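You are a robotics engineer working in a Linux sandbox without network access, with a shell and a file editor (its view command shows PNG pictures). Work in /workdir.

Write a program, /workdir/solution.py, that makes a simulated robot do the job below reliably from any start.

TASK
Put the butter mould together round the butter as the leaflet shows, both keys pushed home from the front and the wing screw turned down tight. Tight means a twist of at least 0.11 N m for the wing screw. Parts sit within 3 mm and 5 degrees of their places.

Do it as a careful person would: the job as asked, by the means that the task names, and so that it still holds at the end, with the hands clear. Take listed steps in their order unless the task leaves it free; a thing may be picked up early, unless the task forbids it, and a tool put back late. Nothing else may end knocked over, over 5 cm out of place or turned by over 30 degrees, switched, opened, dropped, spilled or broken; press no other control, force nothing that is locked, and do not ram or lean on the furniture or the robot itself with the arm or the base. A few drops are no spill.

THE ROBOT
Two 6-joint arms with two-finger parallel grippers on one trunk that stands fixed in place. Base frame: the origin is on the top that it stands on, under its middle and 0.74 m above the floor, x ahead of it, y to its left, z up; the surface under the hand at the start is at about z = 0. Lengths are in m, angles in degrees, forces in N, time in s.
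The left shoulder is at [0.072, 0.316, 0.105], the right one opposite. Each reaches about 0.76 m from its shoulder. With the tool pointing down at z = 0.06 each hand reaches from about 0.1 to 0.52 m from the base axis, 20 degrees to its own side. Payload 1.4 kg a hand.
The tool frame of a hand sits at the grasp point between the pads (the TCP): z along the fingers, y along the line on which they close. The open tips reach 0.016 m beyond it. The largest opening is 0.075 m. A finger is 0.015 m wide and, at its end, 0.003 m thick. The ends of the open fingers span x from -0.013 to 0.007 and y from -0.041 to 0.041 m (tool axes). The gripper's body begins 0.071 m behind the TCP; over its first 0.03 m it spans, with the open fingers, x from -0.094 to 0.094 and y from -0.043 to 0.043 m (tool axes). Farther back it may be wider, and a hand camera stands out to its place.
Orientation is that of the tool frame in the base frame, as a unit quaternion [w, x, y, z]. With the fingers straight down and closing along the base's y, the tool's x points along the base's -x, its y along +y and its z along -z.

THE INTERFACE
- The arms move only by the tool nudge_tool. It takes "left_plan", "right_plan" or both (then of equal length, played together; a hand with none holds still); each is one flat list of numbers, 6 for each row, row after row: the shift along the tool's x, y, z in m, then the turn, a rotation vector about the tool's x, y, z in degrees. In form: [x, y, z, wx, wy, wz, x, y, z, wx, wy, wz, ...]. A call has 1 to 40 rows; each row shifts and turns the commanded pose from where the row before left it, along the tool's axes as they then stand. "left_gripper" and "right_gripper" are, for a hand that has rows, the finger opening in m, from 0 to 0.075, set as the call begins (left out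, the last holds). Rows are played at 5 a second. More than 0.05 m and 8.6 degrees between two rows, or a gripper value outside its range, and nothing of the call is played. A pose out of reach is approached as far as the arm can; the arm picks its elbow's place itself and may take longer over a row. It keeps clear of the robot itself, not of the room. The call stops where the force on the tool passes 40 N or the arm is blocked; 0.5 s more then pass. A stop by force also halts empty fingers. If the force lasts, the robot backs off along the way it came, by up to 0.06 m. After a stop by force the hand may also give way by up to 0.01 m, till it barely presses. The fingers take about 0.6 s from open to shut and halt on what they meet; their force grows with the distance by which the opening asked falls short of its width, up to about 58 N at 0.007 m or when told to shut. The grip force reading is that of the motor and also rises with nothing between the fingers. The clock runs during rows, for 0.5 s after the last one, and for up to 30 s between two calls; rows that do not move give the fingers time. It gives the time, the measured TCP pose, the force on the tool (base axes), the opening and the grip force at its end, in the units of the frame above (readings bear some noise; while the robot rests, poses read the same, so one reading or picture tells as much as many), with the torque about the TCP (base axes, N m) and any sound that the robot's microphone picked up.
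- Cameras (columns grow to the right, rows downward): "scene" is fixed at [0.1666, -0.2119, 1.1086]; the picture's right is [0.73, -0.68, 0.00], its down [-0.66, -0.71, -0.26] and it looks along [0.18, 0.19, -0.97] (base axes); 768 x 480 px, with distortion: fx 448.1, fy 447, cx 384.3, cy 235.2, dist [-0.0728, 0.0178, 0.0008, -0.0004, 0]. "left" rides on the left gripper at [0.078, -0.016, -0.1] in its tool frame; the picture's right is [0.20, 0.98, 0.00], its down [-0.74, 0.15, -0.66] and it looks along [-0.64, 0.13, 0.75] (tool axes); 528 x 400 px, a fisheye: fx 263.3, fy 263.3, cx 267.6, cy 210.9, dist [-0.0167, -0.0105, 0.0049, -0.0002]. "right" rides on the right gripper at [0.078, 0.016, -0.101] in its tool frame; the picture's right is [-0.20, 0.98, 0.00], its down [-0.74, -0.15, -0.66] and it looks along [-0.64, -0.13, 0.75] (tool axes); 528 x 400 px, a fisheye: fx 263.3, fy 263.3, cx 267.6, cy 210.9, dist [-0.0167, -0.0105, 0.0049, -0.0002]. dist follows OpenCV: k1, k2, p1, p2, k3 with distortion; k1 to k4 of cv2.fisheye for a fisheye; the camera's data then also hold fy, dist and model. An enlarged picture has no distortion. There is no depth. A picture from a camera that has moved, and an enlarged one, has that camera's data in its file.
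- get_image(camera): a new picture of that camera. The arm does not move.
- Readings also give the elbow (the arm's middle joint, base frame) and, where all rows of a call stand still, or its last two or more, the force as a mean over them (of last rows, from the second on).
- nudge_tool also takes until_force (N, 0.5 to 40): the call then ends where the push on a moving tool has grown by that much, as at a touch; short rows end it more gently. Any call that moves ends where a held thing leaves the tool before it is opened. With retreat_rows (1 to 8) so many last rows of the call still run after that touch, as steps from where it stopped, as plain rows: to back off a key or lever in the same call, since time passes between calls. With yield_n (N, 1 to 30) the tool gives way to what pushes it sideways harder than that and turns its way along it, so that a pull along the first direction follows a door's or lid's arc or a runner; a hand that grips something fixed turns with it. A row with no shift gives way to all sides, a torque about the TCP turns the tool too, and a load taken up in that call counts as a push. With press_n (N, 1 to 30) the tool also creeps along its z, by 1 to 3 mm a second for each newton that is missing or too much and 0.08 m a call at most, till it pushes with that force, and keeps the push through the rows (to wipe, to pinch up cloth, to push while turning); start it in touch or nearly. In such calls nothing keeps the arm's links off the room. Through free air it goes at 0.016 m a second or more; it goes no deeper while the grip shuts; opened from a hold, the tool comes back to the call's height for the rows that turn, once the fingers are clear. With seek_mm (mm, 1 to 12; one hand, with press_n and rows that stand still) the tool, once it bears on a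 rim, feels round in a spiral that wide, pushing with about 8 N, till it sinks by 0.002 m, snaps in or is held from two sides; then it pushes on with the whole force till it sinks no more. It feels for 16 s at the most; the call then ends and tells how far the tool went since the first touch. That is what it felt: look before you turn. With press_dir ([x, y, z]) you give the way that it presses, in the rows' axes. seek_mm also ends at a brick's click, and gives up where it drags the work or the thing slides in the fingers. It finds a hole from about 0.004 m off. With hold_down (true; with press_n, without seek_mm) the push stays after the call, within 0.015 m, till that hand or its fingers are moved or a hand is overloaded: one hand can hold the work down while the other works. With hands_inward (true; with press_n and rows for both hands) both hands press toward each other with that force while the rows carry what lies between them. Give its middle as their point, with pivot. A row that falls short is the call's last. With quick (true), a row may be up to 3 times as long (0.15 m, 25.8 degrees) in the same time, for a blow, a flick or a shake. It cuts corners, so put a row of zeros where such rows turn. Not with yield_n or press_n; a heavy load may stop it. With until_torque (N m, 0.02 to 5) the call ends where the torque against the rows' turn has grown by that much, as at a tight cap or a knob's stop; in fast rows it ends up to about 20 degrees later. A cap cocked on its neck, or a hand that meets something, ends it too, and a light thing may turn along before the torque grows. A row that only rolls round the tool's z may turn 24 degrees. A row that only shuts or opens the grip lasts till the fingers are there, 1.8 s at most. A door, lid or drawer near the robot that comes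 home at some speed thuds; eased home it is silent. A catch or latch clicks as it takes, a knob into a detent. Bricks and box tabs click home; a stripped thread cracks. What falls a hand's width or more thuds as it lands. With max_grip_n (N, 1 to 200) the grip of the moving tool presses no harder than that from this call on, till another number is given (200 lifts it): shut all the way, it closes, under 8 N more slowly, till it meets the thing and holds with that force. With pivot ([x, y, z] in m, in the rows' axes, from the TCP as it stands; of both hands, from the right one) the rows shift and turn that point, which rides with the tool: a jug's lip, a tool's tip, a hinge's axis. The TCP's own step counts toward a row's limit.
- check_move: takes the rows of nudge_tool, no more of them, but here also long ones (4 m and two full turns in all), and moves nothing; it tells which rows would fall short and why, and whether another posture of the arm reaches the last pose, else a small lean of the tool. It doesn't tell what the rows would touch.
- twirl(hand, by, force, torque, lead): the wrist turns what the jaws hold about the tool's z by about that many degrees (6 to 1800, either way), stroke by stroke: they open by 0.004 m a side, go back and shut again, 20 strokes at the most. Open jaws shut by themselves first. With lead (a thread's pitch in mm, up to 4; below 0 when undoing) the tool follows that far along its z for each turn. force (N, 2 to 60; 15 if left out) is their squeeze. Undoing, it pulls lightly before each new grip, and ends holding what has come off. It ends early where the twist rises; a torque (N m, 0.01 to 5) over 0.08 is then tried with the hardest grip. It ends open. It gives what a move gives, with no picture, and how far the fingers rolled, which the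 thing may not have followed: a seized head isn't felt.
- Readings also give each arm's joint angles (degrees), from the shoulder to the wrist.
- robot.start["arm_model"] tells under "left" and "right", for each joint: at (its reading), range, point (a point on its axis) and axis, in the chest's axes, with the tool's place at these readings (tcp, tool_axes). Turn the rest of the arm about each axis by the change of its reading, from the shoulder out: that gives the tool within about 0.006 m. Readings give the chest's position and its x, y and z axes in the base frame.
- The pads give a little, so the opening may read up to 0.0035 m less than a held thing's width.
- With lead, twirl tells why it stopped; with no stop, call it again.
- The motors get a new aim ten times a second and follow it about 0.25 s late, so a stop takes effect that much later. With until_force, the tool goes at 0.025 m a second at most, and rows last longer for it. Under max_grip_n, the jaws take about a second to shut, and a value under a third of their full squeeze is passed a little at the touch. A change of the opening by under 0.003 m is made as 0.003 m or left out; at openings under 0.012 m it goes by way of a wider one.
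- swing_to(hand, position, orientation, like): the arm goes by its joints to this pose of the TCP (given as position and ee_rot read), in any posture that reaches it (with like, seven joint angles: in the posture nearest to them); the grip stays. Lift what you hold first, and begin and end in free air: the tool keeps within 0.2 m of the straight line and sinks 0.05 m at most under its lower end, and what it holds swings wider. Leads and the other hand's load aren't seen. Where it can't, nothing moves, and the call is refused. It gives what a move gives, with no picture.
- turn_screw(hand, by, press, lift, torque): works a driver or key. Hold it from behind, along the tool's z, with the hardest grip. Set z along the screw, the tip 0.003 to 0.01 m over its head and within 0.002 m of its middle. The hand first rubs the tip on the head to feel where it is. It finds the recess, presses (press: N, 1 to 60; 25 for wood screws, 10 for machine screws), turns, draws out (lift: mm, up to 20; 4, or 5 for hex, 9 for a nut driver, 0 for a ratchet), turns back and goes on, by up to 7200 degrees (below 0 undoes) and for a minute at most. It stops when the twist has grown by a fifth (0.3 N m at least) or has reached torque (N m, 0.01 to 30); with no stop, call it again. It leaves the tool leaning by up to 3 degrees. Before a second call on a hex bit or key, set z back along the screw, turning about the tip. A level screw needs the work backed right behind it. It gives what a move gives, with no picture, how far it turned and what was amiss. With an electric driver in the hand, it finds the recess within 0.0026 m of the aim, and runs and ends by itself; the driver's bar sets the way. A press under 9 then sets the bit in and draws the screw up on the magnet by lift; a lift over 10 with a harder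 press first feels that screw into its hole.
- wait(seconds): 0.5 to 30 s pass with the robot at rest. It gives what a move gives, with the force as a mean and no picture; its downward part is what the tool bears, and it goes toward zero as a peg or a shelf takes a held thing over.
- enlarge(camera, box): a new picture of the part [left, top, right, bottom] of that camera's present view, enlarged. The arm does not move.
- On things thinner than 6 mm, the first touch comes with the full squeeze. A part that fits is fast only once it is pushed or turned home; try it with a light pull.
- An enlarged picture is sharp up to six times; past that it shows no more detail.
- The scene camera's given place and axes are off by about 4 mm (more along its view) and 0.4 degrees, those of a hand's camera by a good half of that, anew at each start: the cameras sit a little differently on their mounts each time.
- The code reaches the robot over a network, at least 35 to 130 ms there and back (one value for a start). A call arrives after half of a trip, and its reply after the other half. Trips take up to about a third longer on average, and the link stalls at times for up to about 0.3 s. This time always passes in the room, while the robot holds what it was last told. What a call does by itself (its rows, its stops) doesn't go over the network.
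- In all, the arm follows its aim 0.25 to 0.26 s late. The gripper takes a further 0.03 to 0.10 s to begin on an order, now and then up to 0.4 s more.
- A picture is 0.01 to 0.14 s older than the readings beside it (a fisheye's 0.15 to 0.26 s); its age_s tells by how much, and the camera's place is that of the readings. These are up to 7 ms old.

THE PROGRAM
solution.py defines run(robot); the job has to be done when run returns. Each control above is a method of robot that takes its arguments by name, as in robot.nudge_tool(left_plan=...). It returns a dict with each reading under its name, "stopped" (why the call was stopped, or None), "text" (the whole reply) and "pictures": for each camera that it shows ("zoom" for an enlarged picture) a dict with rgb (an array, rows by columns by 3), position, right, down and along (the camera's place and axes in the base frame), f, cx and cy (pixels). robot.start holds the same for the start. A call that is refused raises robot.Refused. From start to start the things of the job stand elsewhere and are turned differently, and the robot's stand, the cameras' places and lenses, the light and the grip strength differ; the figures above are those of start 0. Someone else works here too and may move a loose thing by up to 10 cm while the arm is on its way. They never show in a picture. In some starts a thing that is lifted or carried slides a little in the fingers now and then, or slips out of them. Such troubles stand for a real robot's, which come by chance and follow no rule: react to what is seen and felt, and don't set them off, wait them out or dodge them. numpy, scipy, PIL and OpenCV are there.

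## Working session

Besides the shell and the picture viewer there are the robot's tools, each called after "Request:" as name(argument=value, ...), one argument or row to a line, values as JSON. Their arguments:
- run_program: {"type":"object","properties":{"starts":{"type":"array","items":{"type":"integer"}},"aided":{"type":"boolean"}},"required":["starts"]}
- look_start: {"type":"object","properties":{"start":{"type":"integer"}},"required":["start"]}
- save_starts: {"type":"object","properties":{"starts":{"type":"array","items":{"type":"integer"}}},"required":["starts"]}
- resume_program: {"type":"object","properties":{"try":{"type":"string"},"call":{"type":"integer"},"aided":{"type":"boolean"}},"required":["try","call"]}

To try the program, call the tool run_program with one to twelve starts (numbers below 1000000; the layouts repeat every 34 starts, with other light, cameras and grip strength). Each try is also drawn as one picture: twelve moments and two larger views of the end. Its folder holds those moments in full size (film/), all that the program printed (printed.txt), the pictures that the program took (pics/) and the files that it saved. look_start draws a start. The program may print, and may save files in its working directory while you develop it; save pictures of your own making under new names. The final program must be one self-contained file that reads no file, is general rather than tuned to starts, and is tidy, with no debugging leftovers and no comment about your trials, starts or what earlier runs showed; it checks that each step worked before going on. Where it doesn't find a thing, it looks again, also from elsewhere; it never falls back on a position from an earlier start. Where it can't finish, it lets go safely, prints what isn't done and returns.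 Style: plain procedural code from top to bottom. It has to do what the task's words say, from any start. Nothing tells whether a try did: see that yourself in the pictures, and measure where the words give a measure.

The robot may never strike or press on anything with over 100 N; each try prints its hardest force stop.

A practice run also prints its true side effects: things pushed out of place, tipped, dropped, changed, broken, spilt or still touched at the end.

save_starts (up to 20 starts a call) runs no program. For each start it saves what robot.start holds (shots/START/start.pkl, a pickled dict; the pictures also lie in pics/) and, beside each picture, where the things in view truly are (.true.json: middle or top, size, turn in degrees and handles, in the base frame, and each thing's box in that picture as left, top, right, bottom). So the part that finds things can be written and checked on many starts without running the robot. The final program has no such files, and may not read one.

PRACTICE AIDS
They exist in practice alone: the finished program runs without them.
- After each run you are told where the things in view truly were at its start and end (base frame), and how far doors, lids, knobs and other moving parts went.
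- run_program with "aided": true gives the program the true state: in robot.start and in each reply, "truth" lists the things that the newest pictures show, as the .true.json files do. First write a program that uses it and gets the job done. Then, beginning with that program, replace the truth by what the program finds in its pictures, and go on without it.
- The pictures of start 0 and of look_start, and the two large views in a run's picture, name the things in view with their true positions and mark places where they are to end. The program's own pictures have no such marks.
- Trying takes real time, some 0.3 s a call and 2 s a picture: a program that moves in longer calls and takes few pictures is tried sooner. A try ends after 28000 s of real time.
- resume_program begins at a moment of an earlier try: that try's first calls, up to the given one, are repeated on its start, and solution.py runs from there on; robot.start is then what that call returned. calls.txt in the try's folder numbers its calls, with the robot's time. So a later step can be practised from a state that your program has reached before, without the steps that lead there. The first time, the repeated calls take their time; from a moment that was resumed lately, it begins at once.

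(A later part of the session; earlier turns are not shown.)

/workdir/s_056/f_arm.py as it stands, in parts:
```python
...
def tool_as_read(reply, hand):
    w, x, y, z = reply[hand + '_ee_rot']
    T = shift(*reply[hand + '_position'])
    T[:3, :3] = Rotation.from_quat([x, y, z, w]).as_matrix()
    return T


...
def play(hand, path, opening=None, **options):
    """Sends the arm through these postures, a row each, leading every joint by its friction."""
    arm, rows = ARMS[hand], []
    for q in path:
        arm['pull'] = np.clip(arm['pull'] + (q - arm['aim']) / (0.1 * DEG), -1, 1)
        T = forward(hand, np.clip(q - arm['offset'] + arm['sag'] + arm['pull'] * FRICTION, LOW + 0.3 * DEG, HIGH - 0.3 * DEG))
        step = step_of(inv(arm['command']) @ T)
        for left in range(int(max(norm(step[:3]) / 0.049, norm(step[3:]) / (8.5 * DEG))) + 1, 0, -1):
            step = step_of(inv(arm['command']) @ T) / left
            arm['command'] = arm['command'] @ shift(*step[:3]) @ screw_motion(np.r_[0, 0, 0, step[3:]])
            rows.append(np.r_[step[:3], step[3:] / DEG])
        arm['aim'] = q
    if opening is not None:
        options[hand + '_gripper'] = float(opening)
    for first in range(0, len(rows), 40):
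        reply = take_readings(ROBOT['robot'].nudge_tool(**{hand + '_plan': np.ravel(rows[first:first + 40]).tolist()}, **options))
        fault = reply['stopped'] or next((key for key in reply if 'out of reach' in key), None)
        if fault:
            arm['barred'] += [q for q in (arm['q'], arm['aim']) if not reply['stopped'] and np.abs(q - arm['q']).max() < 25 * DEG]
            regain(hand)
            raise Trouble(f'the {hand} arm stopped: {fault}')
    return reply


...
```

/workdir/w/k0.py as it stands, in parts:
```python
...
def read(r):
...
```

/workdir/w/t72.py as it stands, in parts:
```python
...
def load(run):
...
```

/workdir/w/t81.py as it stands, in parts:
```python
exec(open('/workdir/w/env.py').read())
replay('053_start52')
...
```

```bash
cd /workdir; python3 w/raw.py 056_start85:776 056_start85:780 056_start85:785 056_start85:786 056_start85:791 056_start85:792; cat s/y_run.py s/k_recover.py
```

```text
# ---------------------------------------------------------------- the job

def do_step(base, task):
    if not done(STEPS[7]) and ('site' not in base or norm(misplacement('base', base['pose'], base['site'])).max() > 0.03):
        arrange_base(base)
        base['site'] = base['pose']
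    fit_part(base, task)


def finish():
    base = of_kind('base')[0]
    for task in STEPS:
        if not done(task):
            persist(do_step, base, task)
        for arm in ARMS.values():
            arm.update(barred=[], tried=[])
    persist(tighten, base, of_kind('screw')[0], of_kind('bar')[0])


def withdraw():
    """Sets down what the hands hold and takes them clear of everything."""
    for thing in THINGS:
        thing.pop('lost', None)
    for action in (recover, empty_hands, lambda: park('left'), lambda: park('right')):
        try:
            persist(action)
        except Trouble as trouble:
            print('While withdrawing:', trouble)


def run(robot):
    begin(robot)
    try:
        persist(survey)
        persist(find_missing)
        finish()
    except Trouble as trouble:
        left = [task['name'] for task in STEPS if not done(task)] + ['tightening the wing screw']
        print(f"Stopped because {trouble}. Not done: {', '.join(left)}.")
    withdraw()


# ---------------------------------------------------------------- looking again, and recovering from trouble

WANTED = {'base': 1, 'rack': 1, 'pattern': 1, 'butter': 1, 'press': 1, 'bar': 1, 'key': 2, 'screw': 1}


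def search(kind, scene, around=None, attitudes=(UPRIGHT,)):
    """Looks for a thing round a spot and then all over the table, till two pictures agree; gives the thing or None, and the pictures."""
    targets = [] if around is None else [(np.r_[around, 0], np.r_[around, 0.2])] * 4
    views, sightings = [], []
    targets += [(np.array([x, y, 0]), None) for y in (0.45, 0.15, -0.15, -0.45) for x in (0.2, 0.48)]
    while targets and len(views) < 18:
        target, near = targets.pop(0)
        views.append(picture(go_to_see(target, views)))
        thing = spot(kind, views[-1:], scene, attitudes, near)
        if thing:
            same = [other for other in sightings if norm(middle_of(other) - middle_of(thing)) < 0.03]
            if same:
                return max(same + [thing], key=lambda thing: thing['match']), views
            sightings.append(thing)
            targets.insert(0, (middle_of(thing), np.r_[middle_of(thing)[:2], 0.06]))
    return None, views


def views_round(around, reach, scene):
    """Sharp pictures of the place round a spot from three sides, fitted to the known things there."""
    near = [thing for thing in scene if thing['kind'] != 'leaflet' and distance(WALLS[thing['kind']] @ inv(thing['pose']), around) < 0.07]
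    groups = [[member for member in scene if member.get('on', member) is root] for root in scene if any(thing.get('on', thing) is root for thing in near)]
    known, views = [member for group in groups for member in group], []
    for _ in range(3):
        whole = picture(go_to_see(around, views))
        views.append(enlarged(whole, around + reach * np.vstack([np.c_[disc(0.9), np.zeros(24)], 0.4 * UP])))
        if known:
            fit([whole], known, scene, [together([whole, views[-1]], wobble(whole, 2.5))], (9, 5, 3), (2, 1.2))
    if known:
        fit(views, known, scene, [[(view, wobble(view))] for view in views] + [together(group, sliding(group[0], 2, 1)) for group in groups])
    for thing in known:
        if thing['kind'] in PARTS and 'on' not in thing and thing['edges'] > 30 and thing['match'] < 0.4:
            thing['lost'] = True
    return views, 0.5 if any(shows(thing, 0.6) for thing in known) else 2.0


def known_things():
    return [thing for thing in standing() if not thing.get('lost')]


def flower_on_top(pattern, views):
    """Whether the pictures agree that the flower is on that side of the pattern block which its pose takes for the top."""
    votes = 0
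    for view in views:
        facing = unit(apply(inv(pattern['pose']), view['pose'][:3, 3]))[2]
        rings = np.array([np.c_[disc(radius, corners=8), np.full(8, 12 * (facing > 0))] for radius in (11.5, 18.5)]) * MM
        petals, plain = np.median(lookup(view['rgb'].sum(2), pixels(view, apply(pattern['pose'], rings.reshape(-1, 3)))).reshape(2, 8), 1)
        votes += facing * np.sign(0.85 * plain - petals)
    return votes > 0


def fallen_near(kind, around, reach):
    """The part as it lies near this spot, in whatever attitude; None if it is not there."""
    views, play = views_round(around, reach, known_things())
    scene = known_things()
    found = tumbled(kind, views, scene, around, reach + 0.03)
    if kind == 'pattern':
        found += [dict(thing, pose=thing['pose'] @ shift(z=0.012) @ turn('x', np.pi)) for thing in found]
    for thing in found:
        own = [dict(view) for view in views]
        doubts = [[(thing, freedom(shift(*middle_of(thing)), (2, 2, 2), (3, 3, 3)))]] + [[(view, wobble(view, play))] for view in own]
        fit(own, [thing], scene + [thing], doubts, (9, 5, 3), (2, 1.2))
        thing['gain'] = stands_out(thing, own, scene) * (kind != 'pattern' or flower_on_top(thing, own))
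    found = [thing for thing in found if thing['match'] > 0.5 and thing['edges'] > 60 and thing['gain'] > 0.3]
    return max(found, key=lambda thing: (thing['match'] + thing['gain'] - 0.7) * thing['edges'], default=None)


def settle(part, scene):
    """Notes what a found part rests on, and takes a slight tilt or height for an error of sight."""
    body, pose, middle = SHAPES[part['kind']], part['pose'], shift(*middle_of(part))
    if part['kind'] in ('bar', 'butter') and pose[2, 2] < 0:
        pose = pose @ shift(z=body['high'][2]) @ turn('x', np.pi)
    steepest = np.abs(pose[2, :3]).argmax()
    tilt = np.cross(pose[:3, steepest] * np.sign(pose[2, steepest]), UP)
    if norm(tilt) < 5 * DEG:
        pose = middle @ screw_motion(np.r_[0, 0, 0, tilt]) @ inv(middle) @ pose
    points = apply(pose, body['points'])
    height = points[:, 2].min() - SHAPES['slab']['high'][2] * (part['kind'] == 'butter')
    bearing = points if norm(tilt) > 5 * DEG or height > 0.008 else np.r_[middle[:2, 3], 0.003][None]
    for root in [thing.get('on', thing) for thing in scene if distance(WALLS[thing['kind']] @ inv(thing['pose']), bearing).min() < 0.005]:
        if root['kind'] in ('base', 'rack'):
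            part['on'] = root
    part['pose'] = pose if 'on' in part or height > 0.008 else shift(z=-height) @ pose


def refind_part(part):
    """Finds a part that has been moved or has fallen, first round the spot where it was last, then all over the table."""
    kind = part['kind']
    found = fallen_near(kind, np.r_[middle_of(part)[:2], 0.025], 0.13)
    for everywhere in (False, True):
        if everywhere:
            found = search(kind, known_things(), middle_of(part)[:2], (*ATTITUDES.get(kind, (UPRIGHT,)), *FALLEN[kind]))[0]
        closer = found and fallen_near(kind, middle_of(found), norm(SHAPES[kind]['high'] - SHAPES[kind]['low']) / 2 + 0.01)
        if closer or found and everywhere:
            part.update(pose=(closer or found)['pose'], confirmed=True)
            return settle(part, known_things())
    raise Trouble(f'the {kind} cannot be found')


def found_at_home(part):
    """Whether a lost part stands on the carrier that it was last on, was lifted from or was being put on."""
    last_seen, carrier = part['pose'], part.get('on')
    homes = ([(carrier, inv(carrier['pose']) @ last_seen)] if carrier else []) + part.get('homes', [])
    for carrier, place in [home for home in homes if norm((home[0]['pose'] @ home[1] - last_seen)[:2, 3]) < 0.12][:3]:
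        part.update(on=carrier, pose=carrier['pose'] @ place)
        if stands_out(part, inspect(part)[1:], standing(part)) > 0.28 and shows(part, 0.55):
            return True
    part['pose'] = last_seen
    return False


def refind(thing):
    """Finds a thing that has been moved or dropped, with all that stands on it."""
    if found_at_home(thing):
        return
    thing.pop('on', None)
    if thing['kind'] in PARTS:
        return refind_part(thing)
    group, kind = group_of(thing), thing['kind']
    members = [inv(thing['pose']) @ member['pose'] for member in group]
    if len(group) > 1:
        kind = 'group'
        SHAPES[kind] = shape('wood', [pr for member, T in zip(group, members) for pr in placed(SHAPES[member['kind']]['prisms'], T)])
    scene = [other for other in THINGS if not any(other is member for member in group)]
    found, _ = search(kind, scene, thing['pose'][:2, 3])
    if not found:
        raise Trouble(f"the {thing['kind']} cannot be found")
    if thing['kind'] == 'base' and found['pose'][:3, 0] @ thing['pose'][:3, 0] < 0:
        found['pose'] = found['pose'] @ turn('z', np.pi)
    thing['confirmed'] = norm(middle_of(thing) - apply(found['pose'] @ inv(thing['pose']), middle_of(thing))) < 0.015
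    for member, T in zip(group, members):
        member['pose'] = found['pose'] @ T


def find_missing():
    """Searches for each thing that the survey did not show."""
    for kind, count in WANTED.items():
        while len(of_kind(kind)) < count:
            thing, views = search('full rack' if kind == 'rack' else kind, THINGS, None, ATTITUDES.get(kind, (UPRIGHT,)))
            if not thing:
                raise Trouble(f'the {kind} cannot be found')
            take_in(thing, views)


def find_lost():
    for thing in THINGS * 2:
        if thing.get('lost'):
            refind(thing)
            del thing['lost']


def recover():
    """Gets the hands clear and finds what is lost."""
    for hand, arm in ARMS.items():
        part = arm['load']
        if part:
            play(hand, [arm['aim']] * 3)
            if arm['gap'] < max(arm['grip']['width'] - 0.007, 0.003):
                part.update(lost=True, pose=level(tool(hand) @ arm['held']), squeezed=1)
                arm['load'] = None
        if tool(hand)[2, 3] < 0.19:
            if not arm['load']:
                set_fingers(hand, min(0.075, arm['gap'] + 0.012))
            draw_back(hand)
            lift_clear(hand, 0.2 - tool(hand)[2, 3])
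    find_lost()
    for hand, arm in ARMS.items():
        part = arm['load']
        if part and part['doubts'] > 1:
            set_down(hand, *spot_for_load(hand))
            part['lost'] = True
            find_lost()


def persist(action, *arguments):
    """Does a thing; after a trouble, recovers and tries again."""
    for attempt in range(8):
        try:
            if attempt:
                recover()
            return action(*arguments)
        except (Trouble, ROBOT['robot'].Refused) as trouble:
            last = trouble
    raise Trouble(str(last))
```

View /workdir/w/a.png

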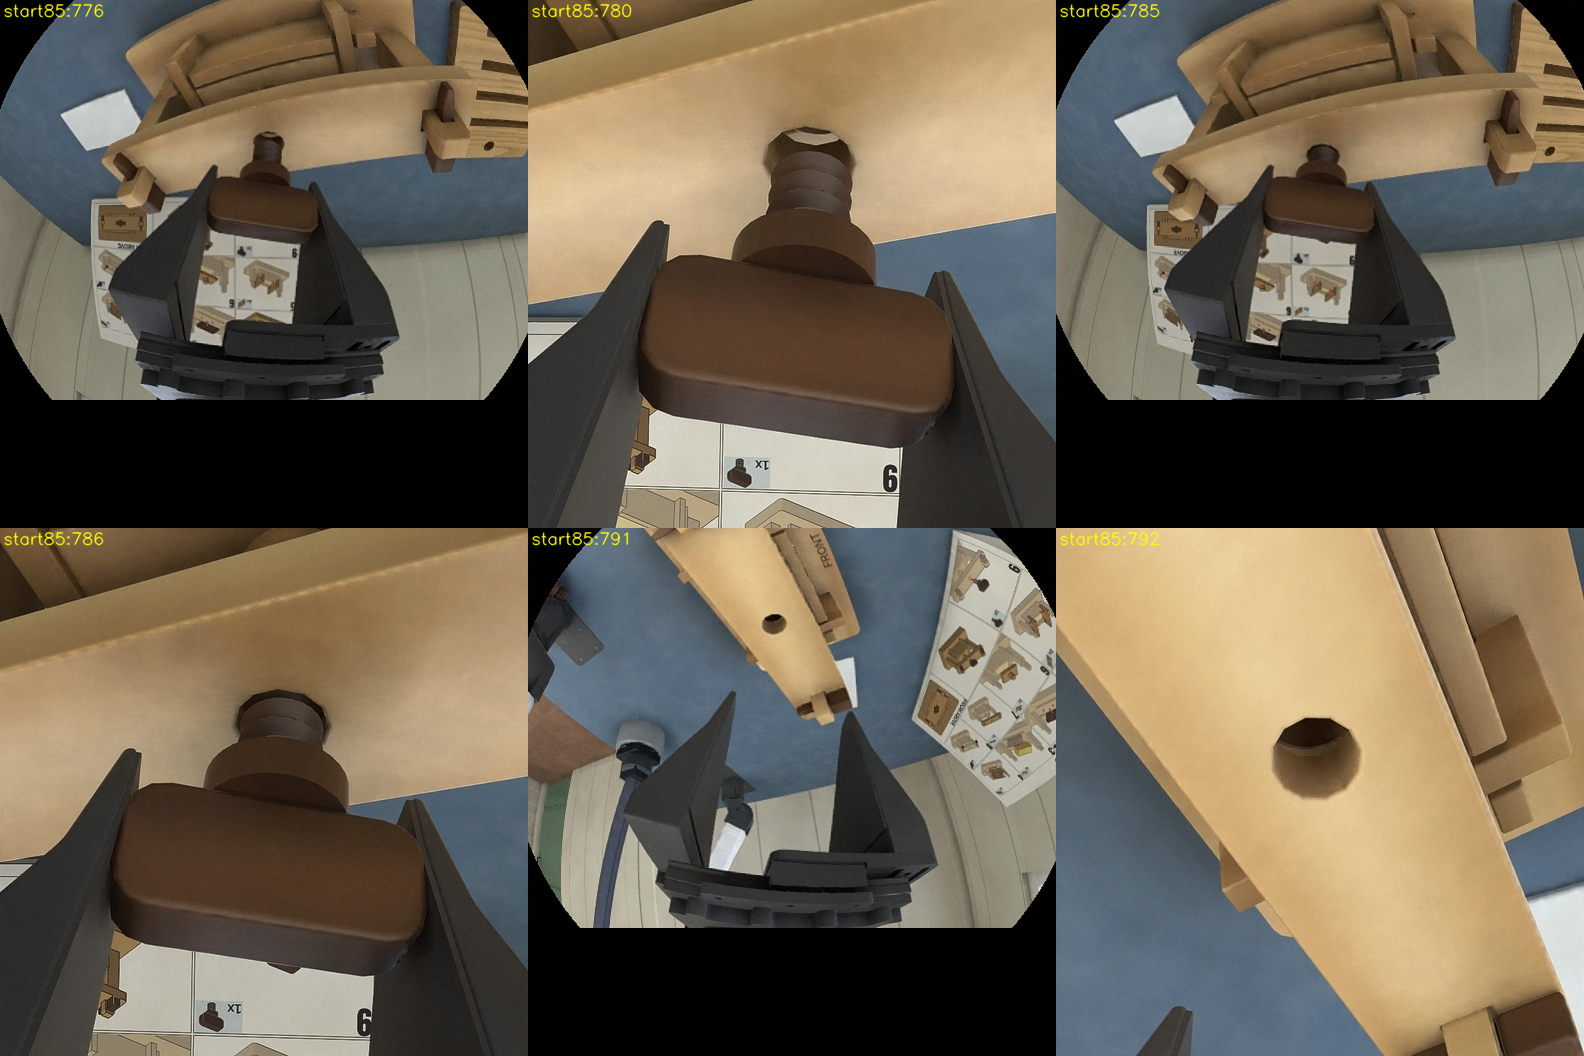

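```bash
cd /workdir; cat > w/t83.py <<'E'
exec(open('/workdir/w/env.py').read())
L=load('056_start85')
for n in range(781,792):
    name,args,r=L[n][:3]
    if name=='nudge_tool':
        print(n, r['text'][:700].replace('\n',' | '))
        q=r['left_ee_rot']; print('   yaxis',np.round(Rotation.from_quat(np.r_[q[1:],q[0]]).as_matrix()[:,1],2) if 'Rotation' in globals() else '')
E
python3 w/t83.py | cut -c1-520; cat s/f_arm.py | sed -n '1,240p'
```

```text
781 t: 852.4 | left_position: [0.342, 0.1987, 0.1738] | left_ee_rot: [0.184, 0.159, 0.969, -0.034] | left_wrist_force: [2.5, -0.9, 1.8] | left_wrist_torque: [0.07, 0.03, 0.01] | left_finger_gap: 0.0486 | left_gripper_force: 58.2 | left_joint angles: [19.6, -3.5, 0.0, 97.0, 64.8, 89.8, 0.9] | left_elbow: [0.0639, 0.2991, 0.3691] | right_position: [0.2283, -0.3758, 0.2554] | right_ee_rot: [0.284, 0.231, 0.929, -0.051] | right_wrist_force: [-0.2, -0.1, 0.4] | right_wrist_torque: [0.04, -0.05, 0.05] | right_finger_gap:
   yaxis [ 0.32  0.95 -0.01]
782 t: 853.8 | left_position: [0.341, 0.1986, 0.1733] | left_ee_rot: [0.194, 0.159, 0.967, -0.036] | left_wrist_force: [2.0, -1.2, 5.6] | left_wrist_torque: [0.08, -0.01, 0.0] | left_finger_gap: 0.0486 | left_gripper_force: 57.6 | left_joint angles: [19.6, -4.8, 0.0, 98.6, 63.4, 89.9, 0.9] | left_elbow: [0.058, 0.301, 0.368] | right_position: [0.2282, -0.3758, 0.2554] | right_ee_rot: [0.284, 0.231, 0.929, -0.051] | right_wrist_force: [0.5, -0.5, -0.3] | right_wrist_torque: [0.02, -0.04, 0.0] | right_finger_gap: 0.0
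   yaxis [ 0.32  0.95 -0.01]
783 t: 854.8 | left_position: [0.3387, 0.1979, 0.1731] | left_ee_rot: [0.19, 0.16, 0.968, -0.036] | left_wrist_force: [-1.9, 1.1, -2.7] | left_wrist_torque: [0.0, -0.05, -0.04] | left_finger_gap: 0.0486 | left_gripper_force: 57.9 | left_joint angles: [19.9, -4.8, 0.0, 98.5, 64.0, 89.9, 1.1] | left_elbow: [0.058, 0.301, 0.368] | right_position: [0.2282, -0.3758, 0.2554] | right_ee_rot: [0.284, 0.231, 0.929, -0.051] | right_wrist_force: [0.3, -0.8, 0.6] | right_wrist_torque: [0.02, -0.03, 0.04] | right_finger_gap: 0.
   yaxis [ 0.32  0.95 -0.01]
784 t: 855.8 | left_position: [0.3419, 0.1991, 0.1678] | left_ee_rot: [0.178, 0.161, 0.97, -0.034] | left_wrist_force: [-3.2, 1.0, -2.7] | left_wrist_torque: [0.04, -0.08, 0.06] | left_finger_gap: 0.0486 | left_gripper_force: 57.4 | left_joint angles: [19.5, -3.2, 0.0, 98.0, 64.3, 89.8, 0.8] | left_elbow: [0.0651, 0.2979, 0.369] | right_position: [0.2282, -0.3758, 0.2554] | right_ee_rot: [0.284, 0.231, 0.929, -0.051] | right_wrist_force: [0.1, -0.7, 0.5] | right_wrist_torque: [0.01, -0.01, 0.02] | right_finger_gap:
   yaxis [ 0.32  0.95 -0.01]
787 t: 861.0 | left_position: [0.3405, 0.2024, 0.1656] | left_ee_rot: [0.101, 0.832, 0.537, -0.096] | left_wrist_force: [-0.4, -1.2, -0.3] | left_wrist_torque: [-0.07, 0.0, 0.02] | left_finger_gap: 0.0486 | left_gripper_force: 57.6 | left_joint angles: [18.5, 3.1, 0.0, 90.9, 83.7, 74.1, -95.6] | left_elbow: [0.0929, 0.2889, 0.3691] | right_position: [0.2282, -0.3757, 0.2554] | right_ee_rot: [0.284, 0.231, 0.929, -0.051] | right_wrist_force: [-0.1, 0.5, -0.1] | right_wrist_torque: [0.01, -0.01, 0.03] | right_finger_
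   yaxis [ 0.91 -0.4   0.06]
788 t: 862.0 | left_position: [0.3406, 0.2029, 0.1652] | left_ee_rot: [0.099, 0.833, 0.536, -0.098] | left_wrist_force: [-4.2, 0.4, -2.6] | left_mean force: [-4.15, 0.27, -3.31] | left_wrist_torque: [-0.04, -0.05, 0.06] | left_finger_gap: 0.0587 | left_gripper_force: 0.0 | left_joint angles: [18.4, 3.4, 0.0, 90.7, 84.0, 74.1, -95.8] | left_elbow: [0.0939, 0.2888, 0.3688] | right_position: [0.2282, -0.3758, 0.2555] | right_ee_rot: [0.284, 0.231, 0.929, -0.051] | right_wrist_force: [0.9, -0.2, 0.5] | right_mean force
   yaxis [ 0.91 -0.41  0.06]
789 t: 863.3 | left_position: [0.3439, 0.2033, 0.1887] | left_ee_rot: [0.12, 0.834, 0.533, -0.079] | left_wrist_force: [2.4, -1.0, 0.3] | left_wrist_torque: [0.0, 0.02, 0.04] | left_finger_gap: 0.0587 | left_gripper_force: 0.0 | left_joint angles: [18.2, 2.1, 0.0, 86.9, 86.0, 74.2, -96.0] | left_elbow: [0.088, 0.2912, 0.369] | right_position: [0.2282, -0.3758, 0.2555] | right_ee_rot: [0.284, 0.231, 0.929, -0.051] | right_wrist_force: [0.5, -0.1, 1.3] | right_wrist_torque: [0.02, 0.0, 0.05] | right_finger_gap: 0.022
   yaxis [ 0.91 -0.4   0.12]
790 t: 864.7 | left_position: [0.3413, 0.2029, 0.2315] | left_ee_rot: [0.178, 0.835, 0.52, -0.036] | left_wrist_force: [-0.7, 0.5, -2.3] | left_wrist_torque: [-0.01, 0.07, -0.02] | left_finger_gap: 0.0587 | left_gripper_force: 0.1 | left_joint angles: [18.2, -3.4, 0.0, 83.6, 86.3, 73.8, -96.0] | left_elbow: [0.0642, 0.299, 0.369] | right_position: [0.2282, -0.3757, 0.2555] | right_ee_rot: [0.284, 0.231, 0.929, -0.051] | right_wrist_force: [0.3, -0.7, -0.2] | right_wrist_torque: [0.04, -0.02, 0.02] | right_finger_ga
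   yaxis [ 0.88 -0.4   0.26]


# ---------------------------------------------------------------- moving an arm

ROBOT = {}
ARMS = {hand: dict(offset=np.zeros(6), usual=np.zeros(6), sag=np.zeros(6), pull=np.zeros(6), load=None, barred=[], tried=[]) for hand in SIDE}
THINGS = []
FRICTION = np.array([0.25, 0.7, 0.6, 0.6, 0.45, 0.45]) * DEG
PARKED = np.array([25, -30, 10, 80, 0, 0]) * DEG
UP = np.array([0, 0, 1.0])


class Trouble(Exception):
    """A step did not go as meant; the caller looks again and tries anew."""


def own_side(hand, q):
    return q * (SIDE[hand], 1, 1, 1, SIDE[hand], SIDE[hand])


PARKED_WALLS = {hand: arm_walls(hand, own_side(hand, PARKED)) - (0, 0, 0, 0.01) for hand in SIDE}


def tool_as_read(reply, hand):
    w, x, y, z = reply[hand + '_ee_rot']
    T = shift(*reply[hand + '_position'])
    T[:3, :3] = Rotation.from_quat([x, y, z, w]).as_matrix()
    return T


def camera_as_read(picture):
    T = shift(*picture['position'])
    T[:3, :3] = Rotation.from_matrix(np.c_[picture['right'], picture['down'], picture['along']]).as_matrix()
    return T


def take_readings(reply):
    for hand, arm in ARMS.items():
        arm.update(q=joints_for(hand, tool_as_read(reply, hand)) + arm['offset'], force=np.array(reply[hand + '_wrist_force']), gap=reply[hand + '_finger_gap'])
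    return reply


def begin(robot):
    ROBOT['robot'] = robot
    take_readings(robot.start)
    for hand, arm in ARMS.items():
        T = tool_as_read(robot.start, hand)
        mount = inv(T) @ camera_as_read(robot.start['pictures'][hand])
        arm.update(command=T, aim=arm['q'], given_mount=mount, mount=mount)


def tool(hand):
    return forward(hand, ARMS[hand]['q'])


def room(hand, q):
    """How far a posture is from a stretched arm, from postures that the robot refused, and from the ends of the joints' ranges as read."""
    spare = np.fmin(leeway(q - ARMS[hand]['offset']), (q[..., 2] + 60 * DEG) / 3)
    for barred in ARMS[hand]['barred']:
        spare = np.fmin(spare, np.abs(q - barred).max(-1) - 8 * DEG)
    return spare


def set_offset(hand, offset):
    """Sets by how much the joints truly differ from their readings."""
    arm = ARMS[hand]
    arm.update(q=arm['q'] + offset - arm['offset'], aim=arm['aim'] + offset - arm['offset'], offset=offset)


def command(hand, T):
    """Sets the commanded pose outright, since rows only change it and no reading tells it."""
    x, y, z, w = Rotation.from_matrix(T[:3, :3]).as_quat()
    try:
        reply = take_readings(ROBOT['robot'].swing_to(hand=hand, position=T[:3, 3].tolist(), orientation=[float(w), float(x), float(y), float(z)]))
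        ARMS[hand]['command'] = tool_as_read(reply, hand) if reply['stopped'] else T
    except ROBOT['robot'].Refused:
        ARMS[hand]['command'] = T


def regain(hand):
    """After a stop, aims the arm at where it is."""
    arm = ARMS[hand]
    read = np.clip(arm['q'] - arm['offset'], LOW + 0.3 * DEG, HIGH - 0.3 * DEG)
    command(hand, forward(hand, read))
    arm.update(aim=read + arm['offset'], sag=np.zeros(6), pull=np.zeros(6))


def play(hand, path, opening=None, **options):
    """Sends the arm through these postures, a row each, leading every joint by its friction."""
    arm, rows = ARMS[hand], []
    for q in path:
        arm['pull'] = np.clip(arm['pull'] + (q - arm['aim']) / (0.1 * DEG), -1, 1)
        T = forward(hand, np.clip(q - arm['offset'] + arm['sag'] + arm['pull'] * FRICTION, LOW + 0.3 * DEG, HIGH - 0.3 * DEG))
        step = step_of(inv(arm['command']) @ T)
        for left in range(int(max(norm(step[:3]) / 0.049, norm(step[3:]) / (8.5 * DEG))) + 1, 0, -1):
            step = step_of(inv(arm['command']) @ T) / left
            arm['command'] = arm['command'] @ shift(*step[:3]) @ screw_motion(np.r_[0, 0, 0, step[3:]])
            rows.append(np.r_[step[:3], step[3:] / DEG])
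        arm['aim'] = q
    if opening is not None:
        options[hand + '_gripper'] = float(opening)
    for first in range(0, len(rows), 40):
        reply = take_readings(ROBOT['robot'].nudge_tool(**{hand + '_plan': np.ravel(rows[first:first + 40]).tolist()}, **options))
        fault = reply['stopped'] or next((key for key in reply if 'out of reach' in key), None)
        if fault:
            arm['barred'] += [q for q in (arm['q'], arm['aim']) if not reply['stopped'] and np.abs(q - arm['q']).max() < 25 * DEG]
            regain(hand)
            raise Trouble(f'the {hand} arm stopped: {fault}')
    return reply


def paced(hand, postures, speed=0.2):
    """Rows along the joint path through these postures, at about this speed of the tool (m/s)."""
    dense = np.vstack([np.linspace(a, b, 20, endpoint=False) for a, b in zip(postures, postures[1:])] + [postures[-1]])
    T = forward(hand, dense)
    steps = inv(T[:-1]) @ T[1:]
    length = np.r_[0, np.cumsum(np.maximum(norm(steps[:, :3, 3]), 0.33 * Rotation.from_matrix(steps[:, :3, :3]).magnitude()) + 1e-9)]
    at = np.linspace(0, length[-1], int(length[-1] / (0.2 * speed)) + 2)[1:]
    return list(np.array([np.interp(at, length, joint) for joint in dense.T]).T)


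def leaning(hand, T, angles):
    """Each pose, with the tool's tip leaning away from the shoulder by each of these angles."""
    at = T[..., None, :3, 3]
    about = shift(*np.moveaxis(at, -1, 0)) @ turn('z', np.arctan2(at[..., 1] - ROOT[hand][1], at[..., 0] - ROOT[hand][0]))
    return about @ turn('y', -angles) @ inv(about) @ T[..., None, :, :]


def upright_enough(hand, T):
    """The postures for these poses, with the tool leaning outward, else inward, where the wrist cannot bend or the arm cannot reach."""
    q = joints_for(hand, leaning(hand, T, np.r_[np.arange(0, 50, 0.5), np.arange(0, -30, -0.5)] * DEG))
    fine = (np.abs(q[..., 3] - ARMS[hand]['offset'][3]) < HIGH[3] - 1.2 * DEG) & (q[..., 2] > -62 * DEG)
    if not fine.any(-1).all():
        raise Trouble(f'a pose is beyond the {hand} arm')
    return np.take_along_axis(q, fine.argmax(-1)[..., None, None], -2)[..., 0, :]


def slide(hand, goal, speed=0.04):
    """Takes the tool to a pose on the straight way."""
    T = forward(hand, ARMS[hand]['aim'])
    way = step_of(inv(T) @ goal)
    poses = np.array([T @ shift(*way[:3] * share) @ screw_motion(np.r_[0, 0, 0, way[3:] * share]) for share in np.linspace(0, 1, 7)])
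    postures = upright_enough(hand, poses)
    if np.abs(np.diff(postures, axis=0)).max() > 20 * DEG or leeway(postures - ARMS[hand]['offset']).min() < -8 * DEG:
        raise Trouble(f'the {hand} arm cannot go straight there')
    play(hand, paced(hand, postures, speed))


def move_by(hand, shifts, speed=0.06):
    slide(hand, shift(*shifts) @ forward(hand, ARMS[hand]['aim']), speed)


def lift_clear(hand, height):
    """Takes the tool this far up, or as far out of the way as the arm allows."""
    T = tool(hand)
    outward = unit((T[:3, 3] - ROOT[hand]) * (1, 1, 0))
    for way in (height * way_out(T), 0.06 * way_out(T), -0.05 * T[:3, 2], 0.05 * UP + 0.05 * outward, 0.05 * UP - 0.05 * outward):
        try:
            return move_by(hand, way, 0.08)
        except Trouble:
            pass


def easing(hand, q, away):
    """The last rows into a posture: every joint comes the same way each time, so it stops alike each time."""
    T = forward(hand, q)
    twists = joint_twists(hand, q)
    sideways = np.sign((twists[:3] - skew(T[:3, 3]) @ twists[3:]).T @ away + 1e-3)
    rates = np.nan_to_num(joints_for(hand, shift(*unit(away) * 0.004) @ T) - q) / DEG
    back = np.where(np.abs(rates) > 0.15, np.sign(rates), sideways) * (0.6, 1, 1, 1, 0.7, 0.7)
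    return [q + back * share * DEG for share in (1, 1, 0.65, 0.35, 0.15, 0.05, 0)]


def arrive(hand, q, away, way=(), opening=None):
    """Goes along the way and eases into the posture."""
    last = easing(hand, q, np.array(away, float))
    play(hand, paced(hand, [ARMS[hand]['aim'], *way, last[0]]) + last[1:], opening)


def trim(hand, most=2 * DEG):
    """What the joints now fall short of their aim is made up from the next move on."""
    arm = ARMS[hand]
    arm['sag'] = np.clip(arm['sag'] + 0.6 * (arm['aim'] - arm['q']), -most, most)


def set_fingers(hand, opening):
    play(hand, [ARMS[hand]['aim']], opening)


def balls_of(hand, gap=None):
    arm = ARMS[hand]
    balls = gripper_balls(hand, arm['gap'] if gap is None else gap)
    return np.vstack([balls, load_balls(arm['load']['kind'], arm['held'])]) if arm['load'] else balls


def standing(*but):
    """The things that are in no hand, without these."""
    skipped = [id(thing) for thing in but] + [id(arm['load']) for arm in ARMS.values()]
    return [thing for thing in THINGS if id(thing) not in skipped]


def surroundings(hand):
    return np.concatenate([obstacles(standing()), PARKED_WALLS[OTHER[hand]]])


def route(hand, goal, gap=None):
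    """Postures between the present one and the goal that keep the arm and its load clear."""
    start, balls, rng = ARMS[hand]['aim'], balls_of(hand, gap), np.random.default_rng(1)
    walls = np.concatenate([obstacles(standing()), arm_walls(OTHER[hand], ARMS[OTHER[hand]]['q'])])
    ends = np.array([start, goal])
    at_ends, places = clearance(hand, ends, balls, walls), forward(hand, ends)[:, :3, 3]
    for margin, count, lift in ((0.03, 240, 40), (0.012, 240, 40), (0.006, 400, 20)):
        lifts = np.array([0, -0.6, -1, 0.3, 0, 0]) * rng.uniform(0, lift * DEG, (count, 2, 1))
        scatter = rng.normal(size=(count, 2, 6)) * np.linspace(0, 25 * DEG, count)[:, None, None] * (0.6, 0.8, 0.8, 1, 1, 1)
        vias = np.clip(ends + lifts + scatter, LOW + 6 * DEG, HIGH - 4 * DEG)
        for way in [ends] + sorted((np.vstack([start, via, goal]) for via in vias), key=lambda way: np.abs(np.diff(way, axis=0)).max(1).sum()):
            q = np.array(paced(hand, way, 0.07))
            frames = links(hand, q)
            need = np.minimum(margin, (at_ends - 2 * MM + 6 * margin * norm(frames[6][:, None, :3, 3] - places)).min(1))
            if norm(frames[4][:, :2, 3] - ROOT[hand][:2]).min() > 0.07 and all(np.all(clearance(hand, q[k::3], balls, walls) > need[k::3]) for k in range(min(3, len(q)))):
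                return list(way[1:-1])
    ARMS[hand]['barred'].append(goal)
    raise Trouble(f'no clear way for the {hand} arm')


def travel(hand, q, away=None, opening=None):
    """Takes the arm to a posture by a clear way; with away, it eases in from that side."""
    set_offset(hand, ARMS[hand]['usual'])
    command(hand, ARMS[hand]['command'])
    way = route(hand, q, None if opening is None else max(opening, ARMS[hand]['gap']))
    ARMS[hand]['sag'] = np.zeros(6)
    if away is None:
        play(hand, paced(hand, [ARMS[hand]['aim'], *way, q]), opening)
    else:
        arrive(hand, q, away, way, opening)


def park(hand):
    if np.abs(ARMS[hand]['aim'] - own_side(hand, PARKED)).max() > 10 * DEG:
        travel(hand, own_side(hand, PARKED))
```

```bash
cd /workdir; ls runs/056_start84; grep -n "releasing_balls" -A8 s/i_plan.py | head -40; grep -n "def clearance" -A14 s/e_clear.py; grep -n "def gripper_balls" -A22 s/e_clear.py; sed -n '1,75p' s/i_plan.py
```

```text
calls.txt
falls.pkl
film
film.png
log.pkl
marks.pkl
pics
printed.txt
solution.py
states.pkl
trace.txt
37:def releasing_balls(hand, kind):
38-    return np.vstack([gripper_balls(hand, PARTS[kind]['width'] + extra) for extra in (0, 0.007)])
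39-
40-
41-def taking_merits(hand, part, pose, scene=None, spare=None):
42-    kind, walls = spare or PARTS[part['kind']], obstacles((scene or standing(part)) + [dict(kind=part['kind'], pose=pose)])
43-    return merits(hand, taking_stations(pose @ kind['grips']), gripper_balls(hand, kind['opening']), walls)
44-
45-
--
57:    return merits(hand, placing_stations(base['pose'], task, grips), releasing_balls(hand, part['kind']), obstacles(standing(part)), 1.5 * DEG)
58-
59-
60-def onward_merits(part, base, task):
61-    """For each hand and grip, how well it can put the part in its place."""
62-    kind = PARTS[part['kind']]
63-    return np.where(kind['final'], [placing_merits(hand, part, base, task, kind['grips']).max(0) for hand in SIDE], -1)
64-
65-
--
230:    balls, T = releasing_balls(hand, task['kind']), np.array(placing_stations(UPRIGHT, task, PARTS[task['kind']]['grips']))[:, 0]
231-    return PARTS[task['kind']]['final'] & ((distance(walls, apply(T, balls[:, :3])) - balls[:, 3]).min((0, 2)) > 3 * MM)
232-
233-
234-def turning_poses(hand, mould, angles):
235-    """Poses of the upright tool over the screw, turned by these angles from the middle of the wrist's range."""
236-    x, y = mould[..., 0, 3], mould[..., 1, 3]
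237-    return flat(x, y, np.arctan2(ROOT[hand][1] - y, ROOT[hand][0] - x) + angles) @ shift(z=0.154) @ turn('x', np.pi)
238-
--
272:    return any(merits(hand, stations, releasing_balls(hand, task['kind']), obstacles(mould_at(pose, task)), 2.8 * DEG).max() > 0 for hand in SIDE)
273-
274-
275-def loose_parts():
276-    return [thing for thing in standing() if thing['kind'] in PARTS and thing['kind'] != 'butter' and 'on' not in thing]
277-
278-
279-def plan_base(base):
280-    """The way of the base to a good site, as a list of (pose, number of the hand and grip that moves it there)."""
81:def clearance(hand, q, balls, walls, floor=0.0):
82-    """For each posture, how far the arm and these balls of its tool keep from the obstacles and from this height."""
83-    frames = links(hand, q)
84-    points, radii = arm_balls(frames, balls)
85-    spare = np.minimum(distance(walls, points), points[..., 2] - floor) - radii
86-    upper_arm = apply(inv(frames[1]), points[..., :len(balls), :])
87-    upper_arm[..., 2] -= np.clip(upper_arm[..., 2], 0, 0.264)
88-    return np.minimum(spare.min(-1), (norm(upper_arm) - balls[:, 3]).min(-1) - 0.052)
89-
90-
91-# ---------------------------------------------------------------- grips, and where the parts belong
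92-
93-def grips_at(points, tilts, yaws=(0, 180), leans=(0,)):
94-    """Poses of the tool in a part's frame: from above, turned, tilted about the closing line (plus: camera up), leaning sideways."""
95-    i, tilt, yaw, lean = grid(np.arange(len(points)), *(np.array(angles) * DEG for angles in (tilts, yaws, leans)))
9:def gripper_balls(hand, gap):
10-    """The gripper as balls (x, y, z, radius) in the tool frame."""
11-    x, y = grid(np.linspace(-85, -2, 6), np.linspace(-34, 34, 5))
12-    balls = [np.c_[x, y, np.full(30, -78), np.full(30, 11)] * MM, row_of((-44, 0, -110), (-44, 0, -190), 4, 31),
13-             row_of((0, 0, -113), (70, -15 * SIDE[hand], -113), 5, 10), row_of((86, -18 * SIDE[hand], -108), (92, -18 * SIDE[hand], -114), 2, 17)]
14-    fin = np.array([(5, 16), (-5, 16), (-17, 3), (-26, -10), (-37, -24), (-50, -37), (-70, -47), (-94, -53), (-94, -68), (-40, -60), (11, -62), (9, -45),
15-                    (7, -30), (7, -15), (7, 0), (6, 8), (-11, 9), (-21, -4), (-31, -17), (-60, -42), (-82, -50), (-10, -15), (-15, -35)])
16-    thick = np.interp(fin[:, 1], (-50, -11, 16), (23, 7.2, 2.5))
17-    for y in (gap / MM / 2 + 0 * thick, gap / MM / 2 + thick):
18-        balls += [np.c_[fin[:, 0], side * y, fin[:, 1], np.where(fin[:, 1] > 10, -3, 0)] * MM for side in (-1, 1)]
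19-    return np.vstack(balls)
20-
21-
22-ARM_BALLS = {1: row_of((0, 0, 170), (0, 0, 264), 3, 45), 2: row_of((0, 0, 60), (245, 0, 60), 6, 42),
23-             3: np.vstack([row_of((0, 0, 0), (74, 0, 0), 3, 42), row_of((74, 0, 45), (74, 0, 60), 2, 32)])}
24-
25-
26-def walls_of(pr):
27-    """Six planes (normal, offset) that enclose a prism."""
28-    loop = pr['loops'][0]
29-    if len(loop) != 4:
30-        loop = rect(*(pr['high'] - pr['low'])[:2], at=(pr['high'] + pr['low'])[:2] / 2)
31-    normals = unit((np.roll(loop, -1, 0) - loop)[:, ::-1] * (1, -1))


# ---------------------------------------------------------------- choosing hands, grips and spots on the table

def joint_room(hand, stations):
    """The least room that the joints have at the stations (first axis) of each way of the tool."""
    return room(hand, joints_for(hand, np.array(stations))).min(0)


def merits(hand, stations, balls, walls, least=2.5 * DEG):
    """How good each way of the tool is at its stations; below zero where it cannot be used."""
    spare = joint_room(hand, stations)
    merit, usable = np.full(spare.shape, -1.0), spare > least
    if usable.any():
        q = joints_for(hand, np.array(stations)[:, usable])
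        clear = clearance(hand, q, balls, np.concatenate([walls, PARKED_WALLS[OTHER[hand]]])).min(0)
        merit[usable] = np.where(clear > 2.5 * MM, 1 + np.minimum(clear / (8 * MM), 1) + np.minimum(spare[usable] / (8 * DEG), 1), -1)
        for tried in ARMS[hand]['tried']:
            merit[usable] *= np.where(np.abs(q[0] - tried).max(-1) < 12 * DEG, 0.6, 1)
    return merit


def way_out(T):
    """The way in which open fingers leave what they are round: straight up, or back along themselves if they close aslant."""
    return np.where(np.abs(T[..., 2:3, 1]) < 0.22, UP, -T[..., :3, 2])


def taking_stations(T):
    away = way_out(T)
    return [T, shift(*np.moveaxis(away * np.where(away[..., 2:] == 1, 0.02, 0.05), -1, 0)) @ T]


def placing_stations(mould, task, grips):
    return [mould @ (shift(*way) @ task['places'][:, None] @ grips) for way in (max(task['let_go'][1], 0) * UP, task['near'])]


def releasing_balls(hand, kind):
    return np.vstack([gripper_balls(hand, PARTS[kind]['width'] + extra) for extra in (0, 0.007)])


def taking_merits(hand, part, pose, scene=None, spare=None):
    kind, walls = spare or PARTS[part['kind']], obstacles((scene or standing(part)) + [dict(kind=part['kind'], pose=pose)])
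    return merits(hand, taking_stations(pose @ kind['grips']), gripper_balls(hand, kind['opening']), walls)


def spare_grips(part):
    return SPARE_GRIPS[part['kind']] if 'on' in part or part['pose'][2, 2] < 0.99 else ()


def takeable(part, pose, scene=None, spares=()):
    """The merit of the best grip on the part at this pose; below zero where no hand can take it."""
    return max(taking_merits(hand, part, pose, scene, spare).max() for hand in SIDE for spare in (None, *spares))


def placing_merits(hand, part, base, task, grips):
    """For each way round that the part may lie in its place, and each grip, how well the hand can put it there."""
    return merits(hand, placing_stations(base['pose'], task, grips), releasing_balls(hand, part['kind']), obstacles(standing(part)), 1.5 * DEG)


def onward_merits(part, base, task):
    """For each hand and grip, how well it can put the part in its place."""
    kind = PARTS[part['kind']]
    return np.where(kind['final'], [placing_merits(hand, part, base, task, kind['grips']).max(0) for hand in SIDE], -1)


def chart_of(things):
    return distance(obstacles(things)[len(FIXTURES):], CELLS + 3 * MM * UP)


def free_chart(things):
    """How far each spot of the table is from these things, the robot and the table's edge."""
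    return np.minimum(distance(obstacles(things), CELLS + 3 * MM * UP), TABLE['inland'] - 0.02)


def free_spots(part, keep_out, attitude=None):
```

```bash
cd /workdir; for s in 84 91; do echo == $s; grep -n "" runs/056_start$s/trace.txt | sed -n '/STEP first key/,/STEP wing/p' | cut -d: -f2- | cut -c1-170 | grep -v "  gap\|mount"; done; tail -5 runs/056_start84/printed.txt
```

```text
== 84
 513 STEP first key
 513 pick left key (307.8,-71.5,0.0,-163.4) grip [  0. -25.  20.] tilt -38 lean 0  up [0. 0. 1.]
 517   look l key m0.71/270 w0.62 shift [-5.  -0.  -6.5]
 520   look l key m0.69/233 w0.68 shift [-0.  -0.2  1. ]
 526   look l | load m0.66/116 slip [-0.1 -0.3 -1.8] [-2.1  0.   0. ]
 526 insert first key
 530   look l base m0.76/1244 w0.71 shift [-1.7 -4.1  1. ] | load m0.73/117 off [ -3.9 -60.4  17.4] [0.6 0.2 0.1]
 533   look l base m0.74/1218 w0.69 shift [ 0.3 -0.3 -0.2] | load m0.73/117 off [ -0.3 -56.3  17.8] [ 0.   0.  -0.1]
 537   look l base m0.76/1303 w0.72 shift [ 0.1 -1.3 -0.2] | load m0.72/117 off [  0.9 -44.1  -0.9] [-0.8  0.  -0. ]
 540   look l base m0.75/1289 w0.71 shift [-0.3 -0.4 -0.2] | load m0.71/117 off [  0.4 -44.1   0. ] [-0.4 -0.3  0.1]
 543   look l base m0.76/1283 w0.70 shift [ 0. -0.  0.] | load m0.73/117 off [ -0.7 -45.5   5.1] [ 0.3  0.4 -0.1]
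 546   look l base m0.77/1278 w0.72 shift [ 0.3 -0.3 -0.5] | load m0.74/117 off [  0.4 -44.    2.4] [-0.1 -0.2 -0.1]
 549   look l base m0.76/1267 w0.71 shift [-0.5 -0.7 -0.1] | load m0.73/117 off [  0.3 -45.3   4.1] [0.2 0.3 0.1]
 552   look l base m0.76/1277 w0.71 shift [-0.2 -0.  -0. ] | load m0.74/117 off [  0.3 -44.2   2.2] [-0.1 -0.3 -0.3]
 558   feed [ 6.7 -4.5 -1. ]
 560   look l base m0.75/1030 w0.70 shift [ 0.2  0.8 -0.4] | load m0.70/117 off [ 0.  -1.4  0.4] [-1.1  0.2  0.2]
 565   look l key m0.60/214 w0.72 shift [ 0.2 -0.2 -0.2] at (100.3,-0.4,131.9,0.9)
 565   seat [0.67 0.17 0.  ]
 565 STEP second key
 565 pick right key (304.7,-186.6,0.0,34.0) grip [  0. -18.  19.] tilt 0 lean 0  up [0. 0. 1.]
 571   look r key m0.75/296 w0.74 shift [-1.1 -0.4  0.6]
 574   look r key m0.71/329 w0.63 shift [-0.3  0.2 -0.2]
 580   look r | load m0.65/156 slip [-0.   0.7  0.8] [ 1.5 -0.   0.1]
 580 set_down (310.0,-175.0,0.0,-120.0)
 584   look r | load m0.69/159 slip [0.  0.  1.7] [1.1 0.  0.4]
 589 pick left key (310.0,-175.0,0.0,-120.0) grip [  0. -25.  20.] tilt -27 lean 0  up [0. 0. 1.]
 595   look l key m0.68/282 w0.62 shift [-8.9  0.  -6.6]
 598   look l key m0.67/270 w0.65 shift [-0.2 -1.1  1.4]
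 601   look l key m0.72/271 w0.71 shift [ 1.1 -1.1 -1.7]
 604   look l key m0.71/269 w0.70 shift [-0.1 -0.5 -0.2]
 607   look l key m0.69/267 w0.68 shift [-0.1 -0.3 -0.2]
 613   look l | load m0.78/108 slip [ 0.  -0.4  1.9] [ 0.2 -0.   0.1]
 613 insert second key
 617   look l base m0.73/1086 w0.69 shift [-0.5 -2.7 -0.5] | load m0.77/107 off [ -4.9 -56.2  13. ] [ 0.2 -0.4 -0.1]
 620   look l base m0.73/1169 w0.70 shift [-0.2 -0.3  0. ] | load m0.74/109 off [ -0.1 -54.7  16.5] [-0.2 -0.4 -0.1]
 624   look l base m0.72/1187 w0.70 shift [-0.  -0.4 -0.2] | load m0.75/107 off [  0.4 -44.4   3.9] [-0.1  0.1  0.3]
 627   look l base m0.72/1205 w0.69 shift [-0.6 -0.3 -0. ] | load m0.75/107 off [  0.4 -45.    3.1] [-0.  -0.1 -0.2]
 632   feed [ 1.3 -0.8 -0.8]
 634   look l base m0.72/975 w0.66 shift [0.  0.4 0.6] | load m0.72/93 off [ 0.8 -8.3  1.8] [0.  0.5 0.3]
 637 push_home (-99.2,-8.7,133.7,0.3)
 641   look l key m0.62/204 w0.66 shift [ 0.6  0.6 -1.9] at (-100.7,-8.7,133.7,0.4)
 644   look l key m0.63/193 w0.65 shift [-0.1 -0.1 -0.5] at (-100.7,-9.1,133.7,0.4)
 651   look l key m0.63/205 w0.65 shift [ 0.2 -0.2  0.3] at (-99.7,-0.0,131.9,-0.2)
 651   seat [0.45 0.46 0.  ]
 651 STEP wing screw
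== 91
 704 STEP first key
 704 pick right key (294.6,-561.1,0.0,-64.6) grip [  0. -18.  19.] tilt -15 lean 0  up [0. 0. 1.]
 710   look r key m0.71/366 w0.62 shift [-2.7 -3.3 -4.3]
 713   look r key m0.69/412 w0.60 shift [-0.8  1.5  0.3]
 716   look r key m0.70/407 w0.64 shift [-1.1  0.5  0.4]
 722   look r | load m0.68/356 slip [-0.1  1.5 -0. ] [-0.9  0.  -0.2]
 722 insert first key
 726   look r base m0.80/321 w0.66 shift [-3.4 -3.  -4.9] | load m0.73/353 off [  4.9 -54.6   9.1] [1.  0.8 0.2]
 729   look r base m0.81/309 w0.66 shift [0.2 0.4 0. ] | load m0.73/352 off [ -0.1 -55.3  17.7] [ 0.1 -0.2 -0. ]
 733   look r base m0.80/596 w0.66 shift [-0.8  2.3 -0.1] | load m0.73/336 off [ -2.1 -45.1   2.4] [ 0.3  0.2 -0.4]
 736   look r base m0.81/591 w0.68 shift [-0.1  0.2 -0.5] | load m0.73/342 off [  0.1 -45.6   2.3] [ 0.3  0.2 -0. ]
 742   feed [-5.4 -5.5 -1.8]
 744   look r base m0.77/1096 w0.77 shift [-0.1  0.2 -0.1] | load m0.77/167 off [-0.7 -1.7  1.2] [-1.3  0.2 -0.4]
 749   look r key m0.75/209 w0.76 shift [-0.8 -0.7 -0.1] at (99.5,-1.6,131.9,0.0)
 749   seat [0.46 1.11 0.  ]
 749 STEP second key
 749 pick right key (234.6,-484.4,0.0,-64.9) grip [  0. -18.  19.] tilt -15 lean 0  up [0. 0. 1.]
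 754   look r key m0.70/365 w0.56 shift [-1.2 -2.9 -1.2]
 757   look r key m0.68/413 w0.61 shift [-1.3  3.  -1.4]
 760   look r key m0.71/408 w0.63 shift [-0.6  0.1  0.7]
 763   look r key m0.69/411 w0.65 shift [-0.8  0.8  0.2]
 766   look r key m0.70/407 w0.68 shift [-1.1  0.5  0.9]
 772   look r | load m0.69/349 slip [-0.1  1.8  1. ] [ 1.1  0.  -0.1]
 772 insert second key
 777   look r base m0.84/232 w0.74 shift [ 2.4  2.3 -5.6] | load m0.72/350 off [ -3.6 -59.6  11.5] [ 0.6  0.4 -0.4]
 780   look r base m0.83/261 w0.71 shift [-1.   0.8 -0.1] | load m0.71/347 off [ -0.7 -55.5  17.3] [-0.1  0.1  0.3]
 784   look r base m0.81/354 w0.71 shift [-0.7  1.5 -0.1] | load m0.72/325 off [ -0.6 -44.7   2.5] [ 0.3  0.2 -0.1]
 787   look r base m0.80/359 w0.70 shift [-0.4  0.2 -0.2] | load m0.72/330 off [  0.5 -45.4   3. ] [-0.1  0.   0.2]
 790   look r base m0.81/348 w0.70 shift [-0.5  0.2  0.4] | load m0.73/339 off [ -0.3 -45.3   4. ] [0. 0. 0.]
 795   feed [ 1.2 -1.5 -0.7]
 797   look r base m0.82/807 w0.76 shift [0.4 1.2 0.6] | load m0.72/167 off [ 0.5 -7.1  0.9] [ 0.1 -0.4  0.1]
 800 push_home (-99.5,-7.6,132.8,0.1)
 804   look r key m0.71/225 w0.74 shift [ 0.4  2.8 -4.1] at (-99.5,-6.7,132.8,0.9)
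 807   look r key m0.74/245 w0.77 shift [-0.8  0.7  0.1] at (-99.6,-6.8,132.8,1.1)
 810   look r key m0.76/244 w0.77 shift [-0.4  0.4 -0.2] at (-99.6,-6.9,132.8,1.2)
 817   look r key m0.76/213 w0.76 shift [-0.5  1.2  0.1] at (-100.1,-1.0,131.9,-0.0)
 817   seat [0.13 0.53 0.  ]
 817 STEP wing screw
calls 1017 real s 1868 cpu 83 rss 418
```

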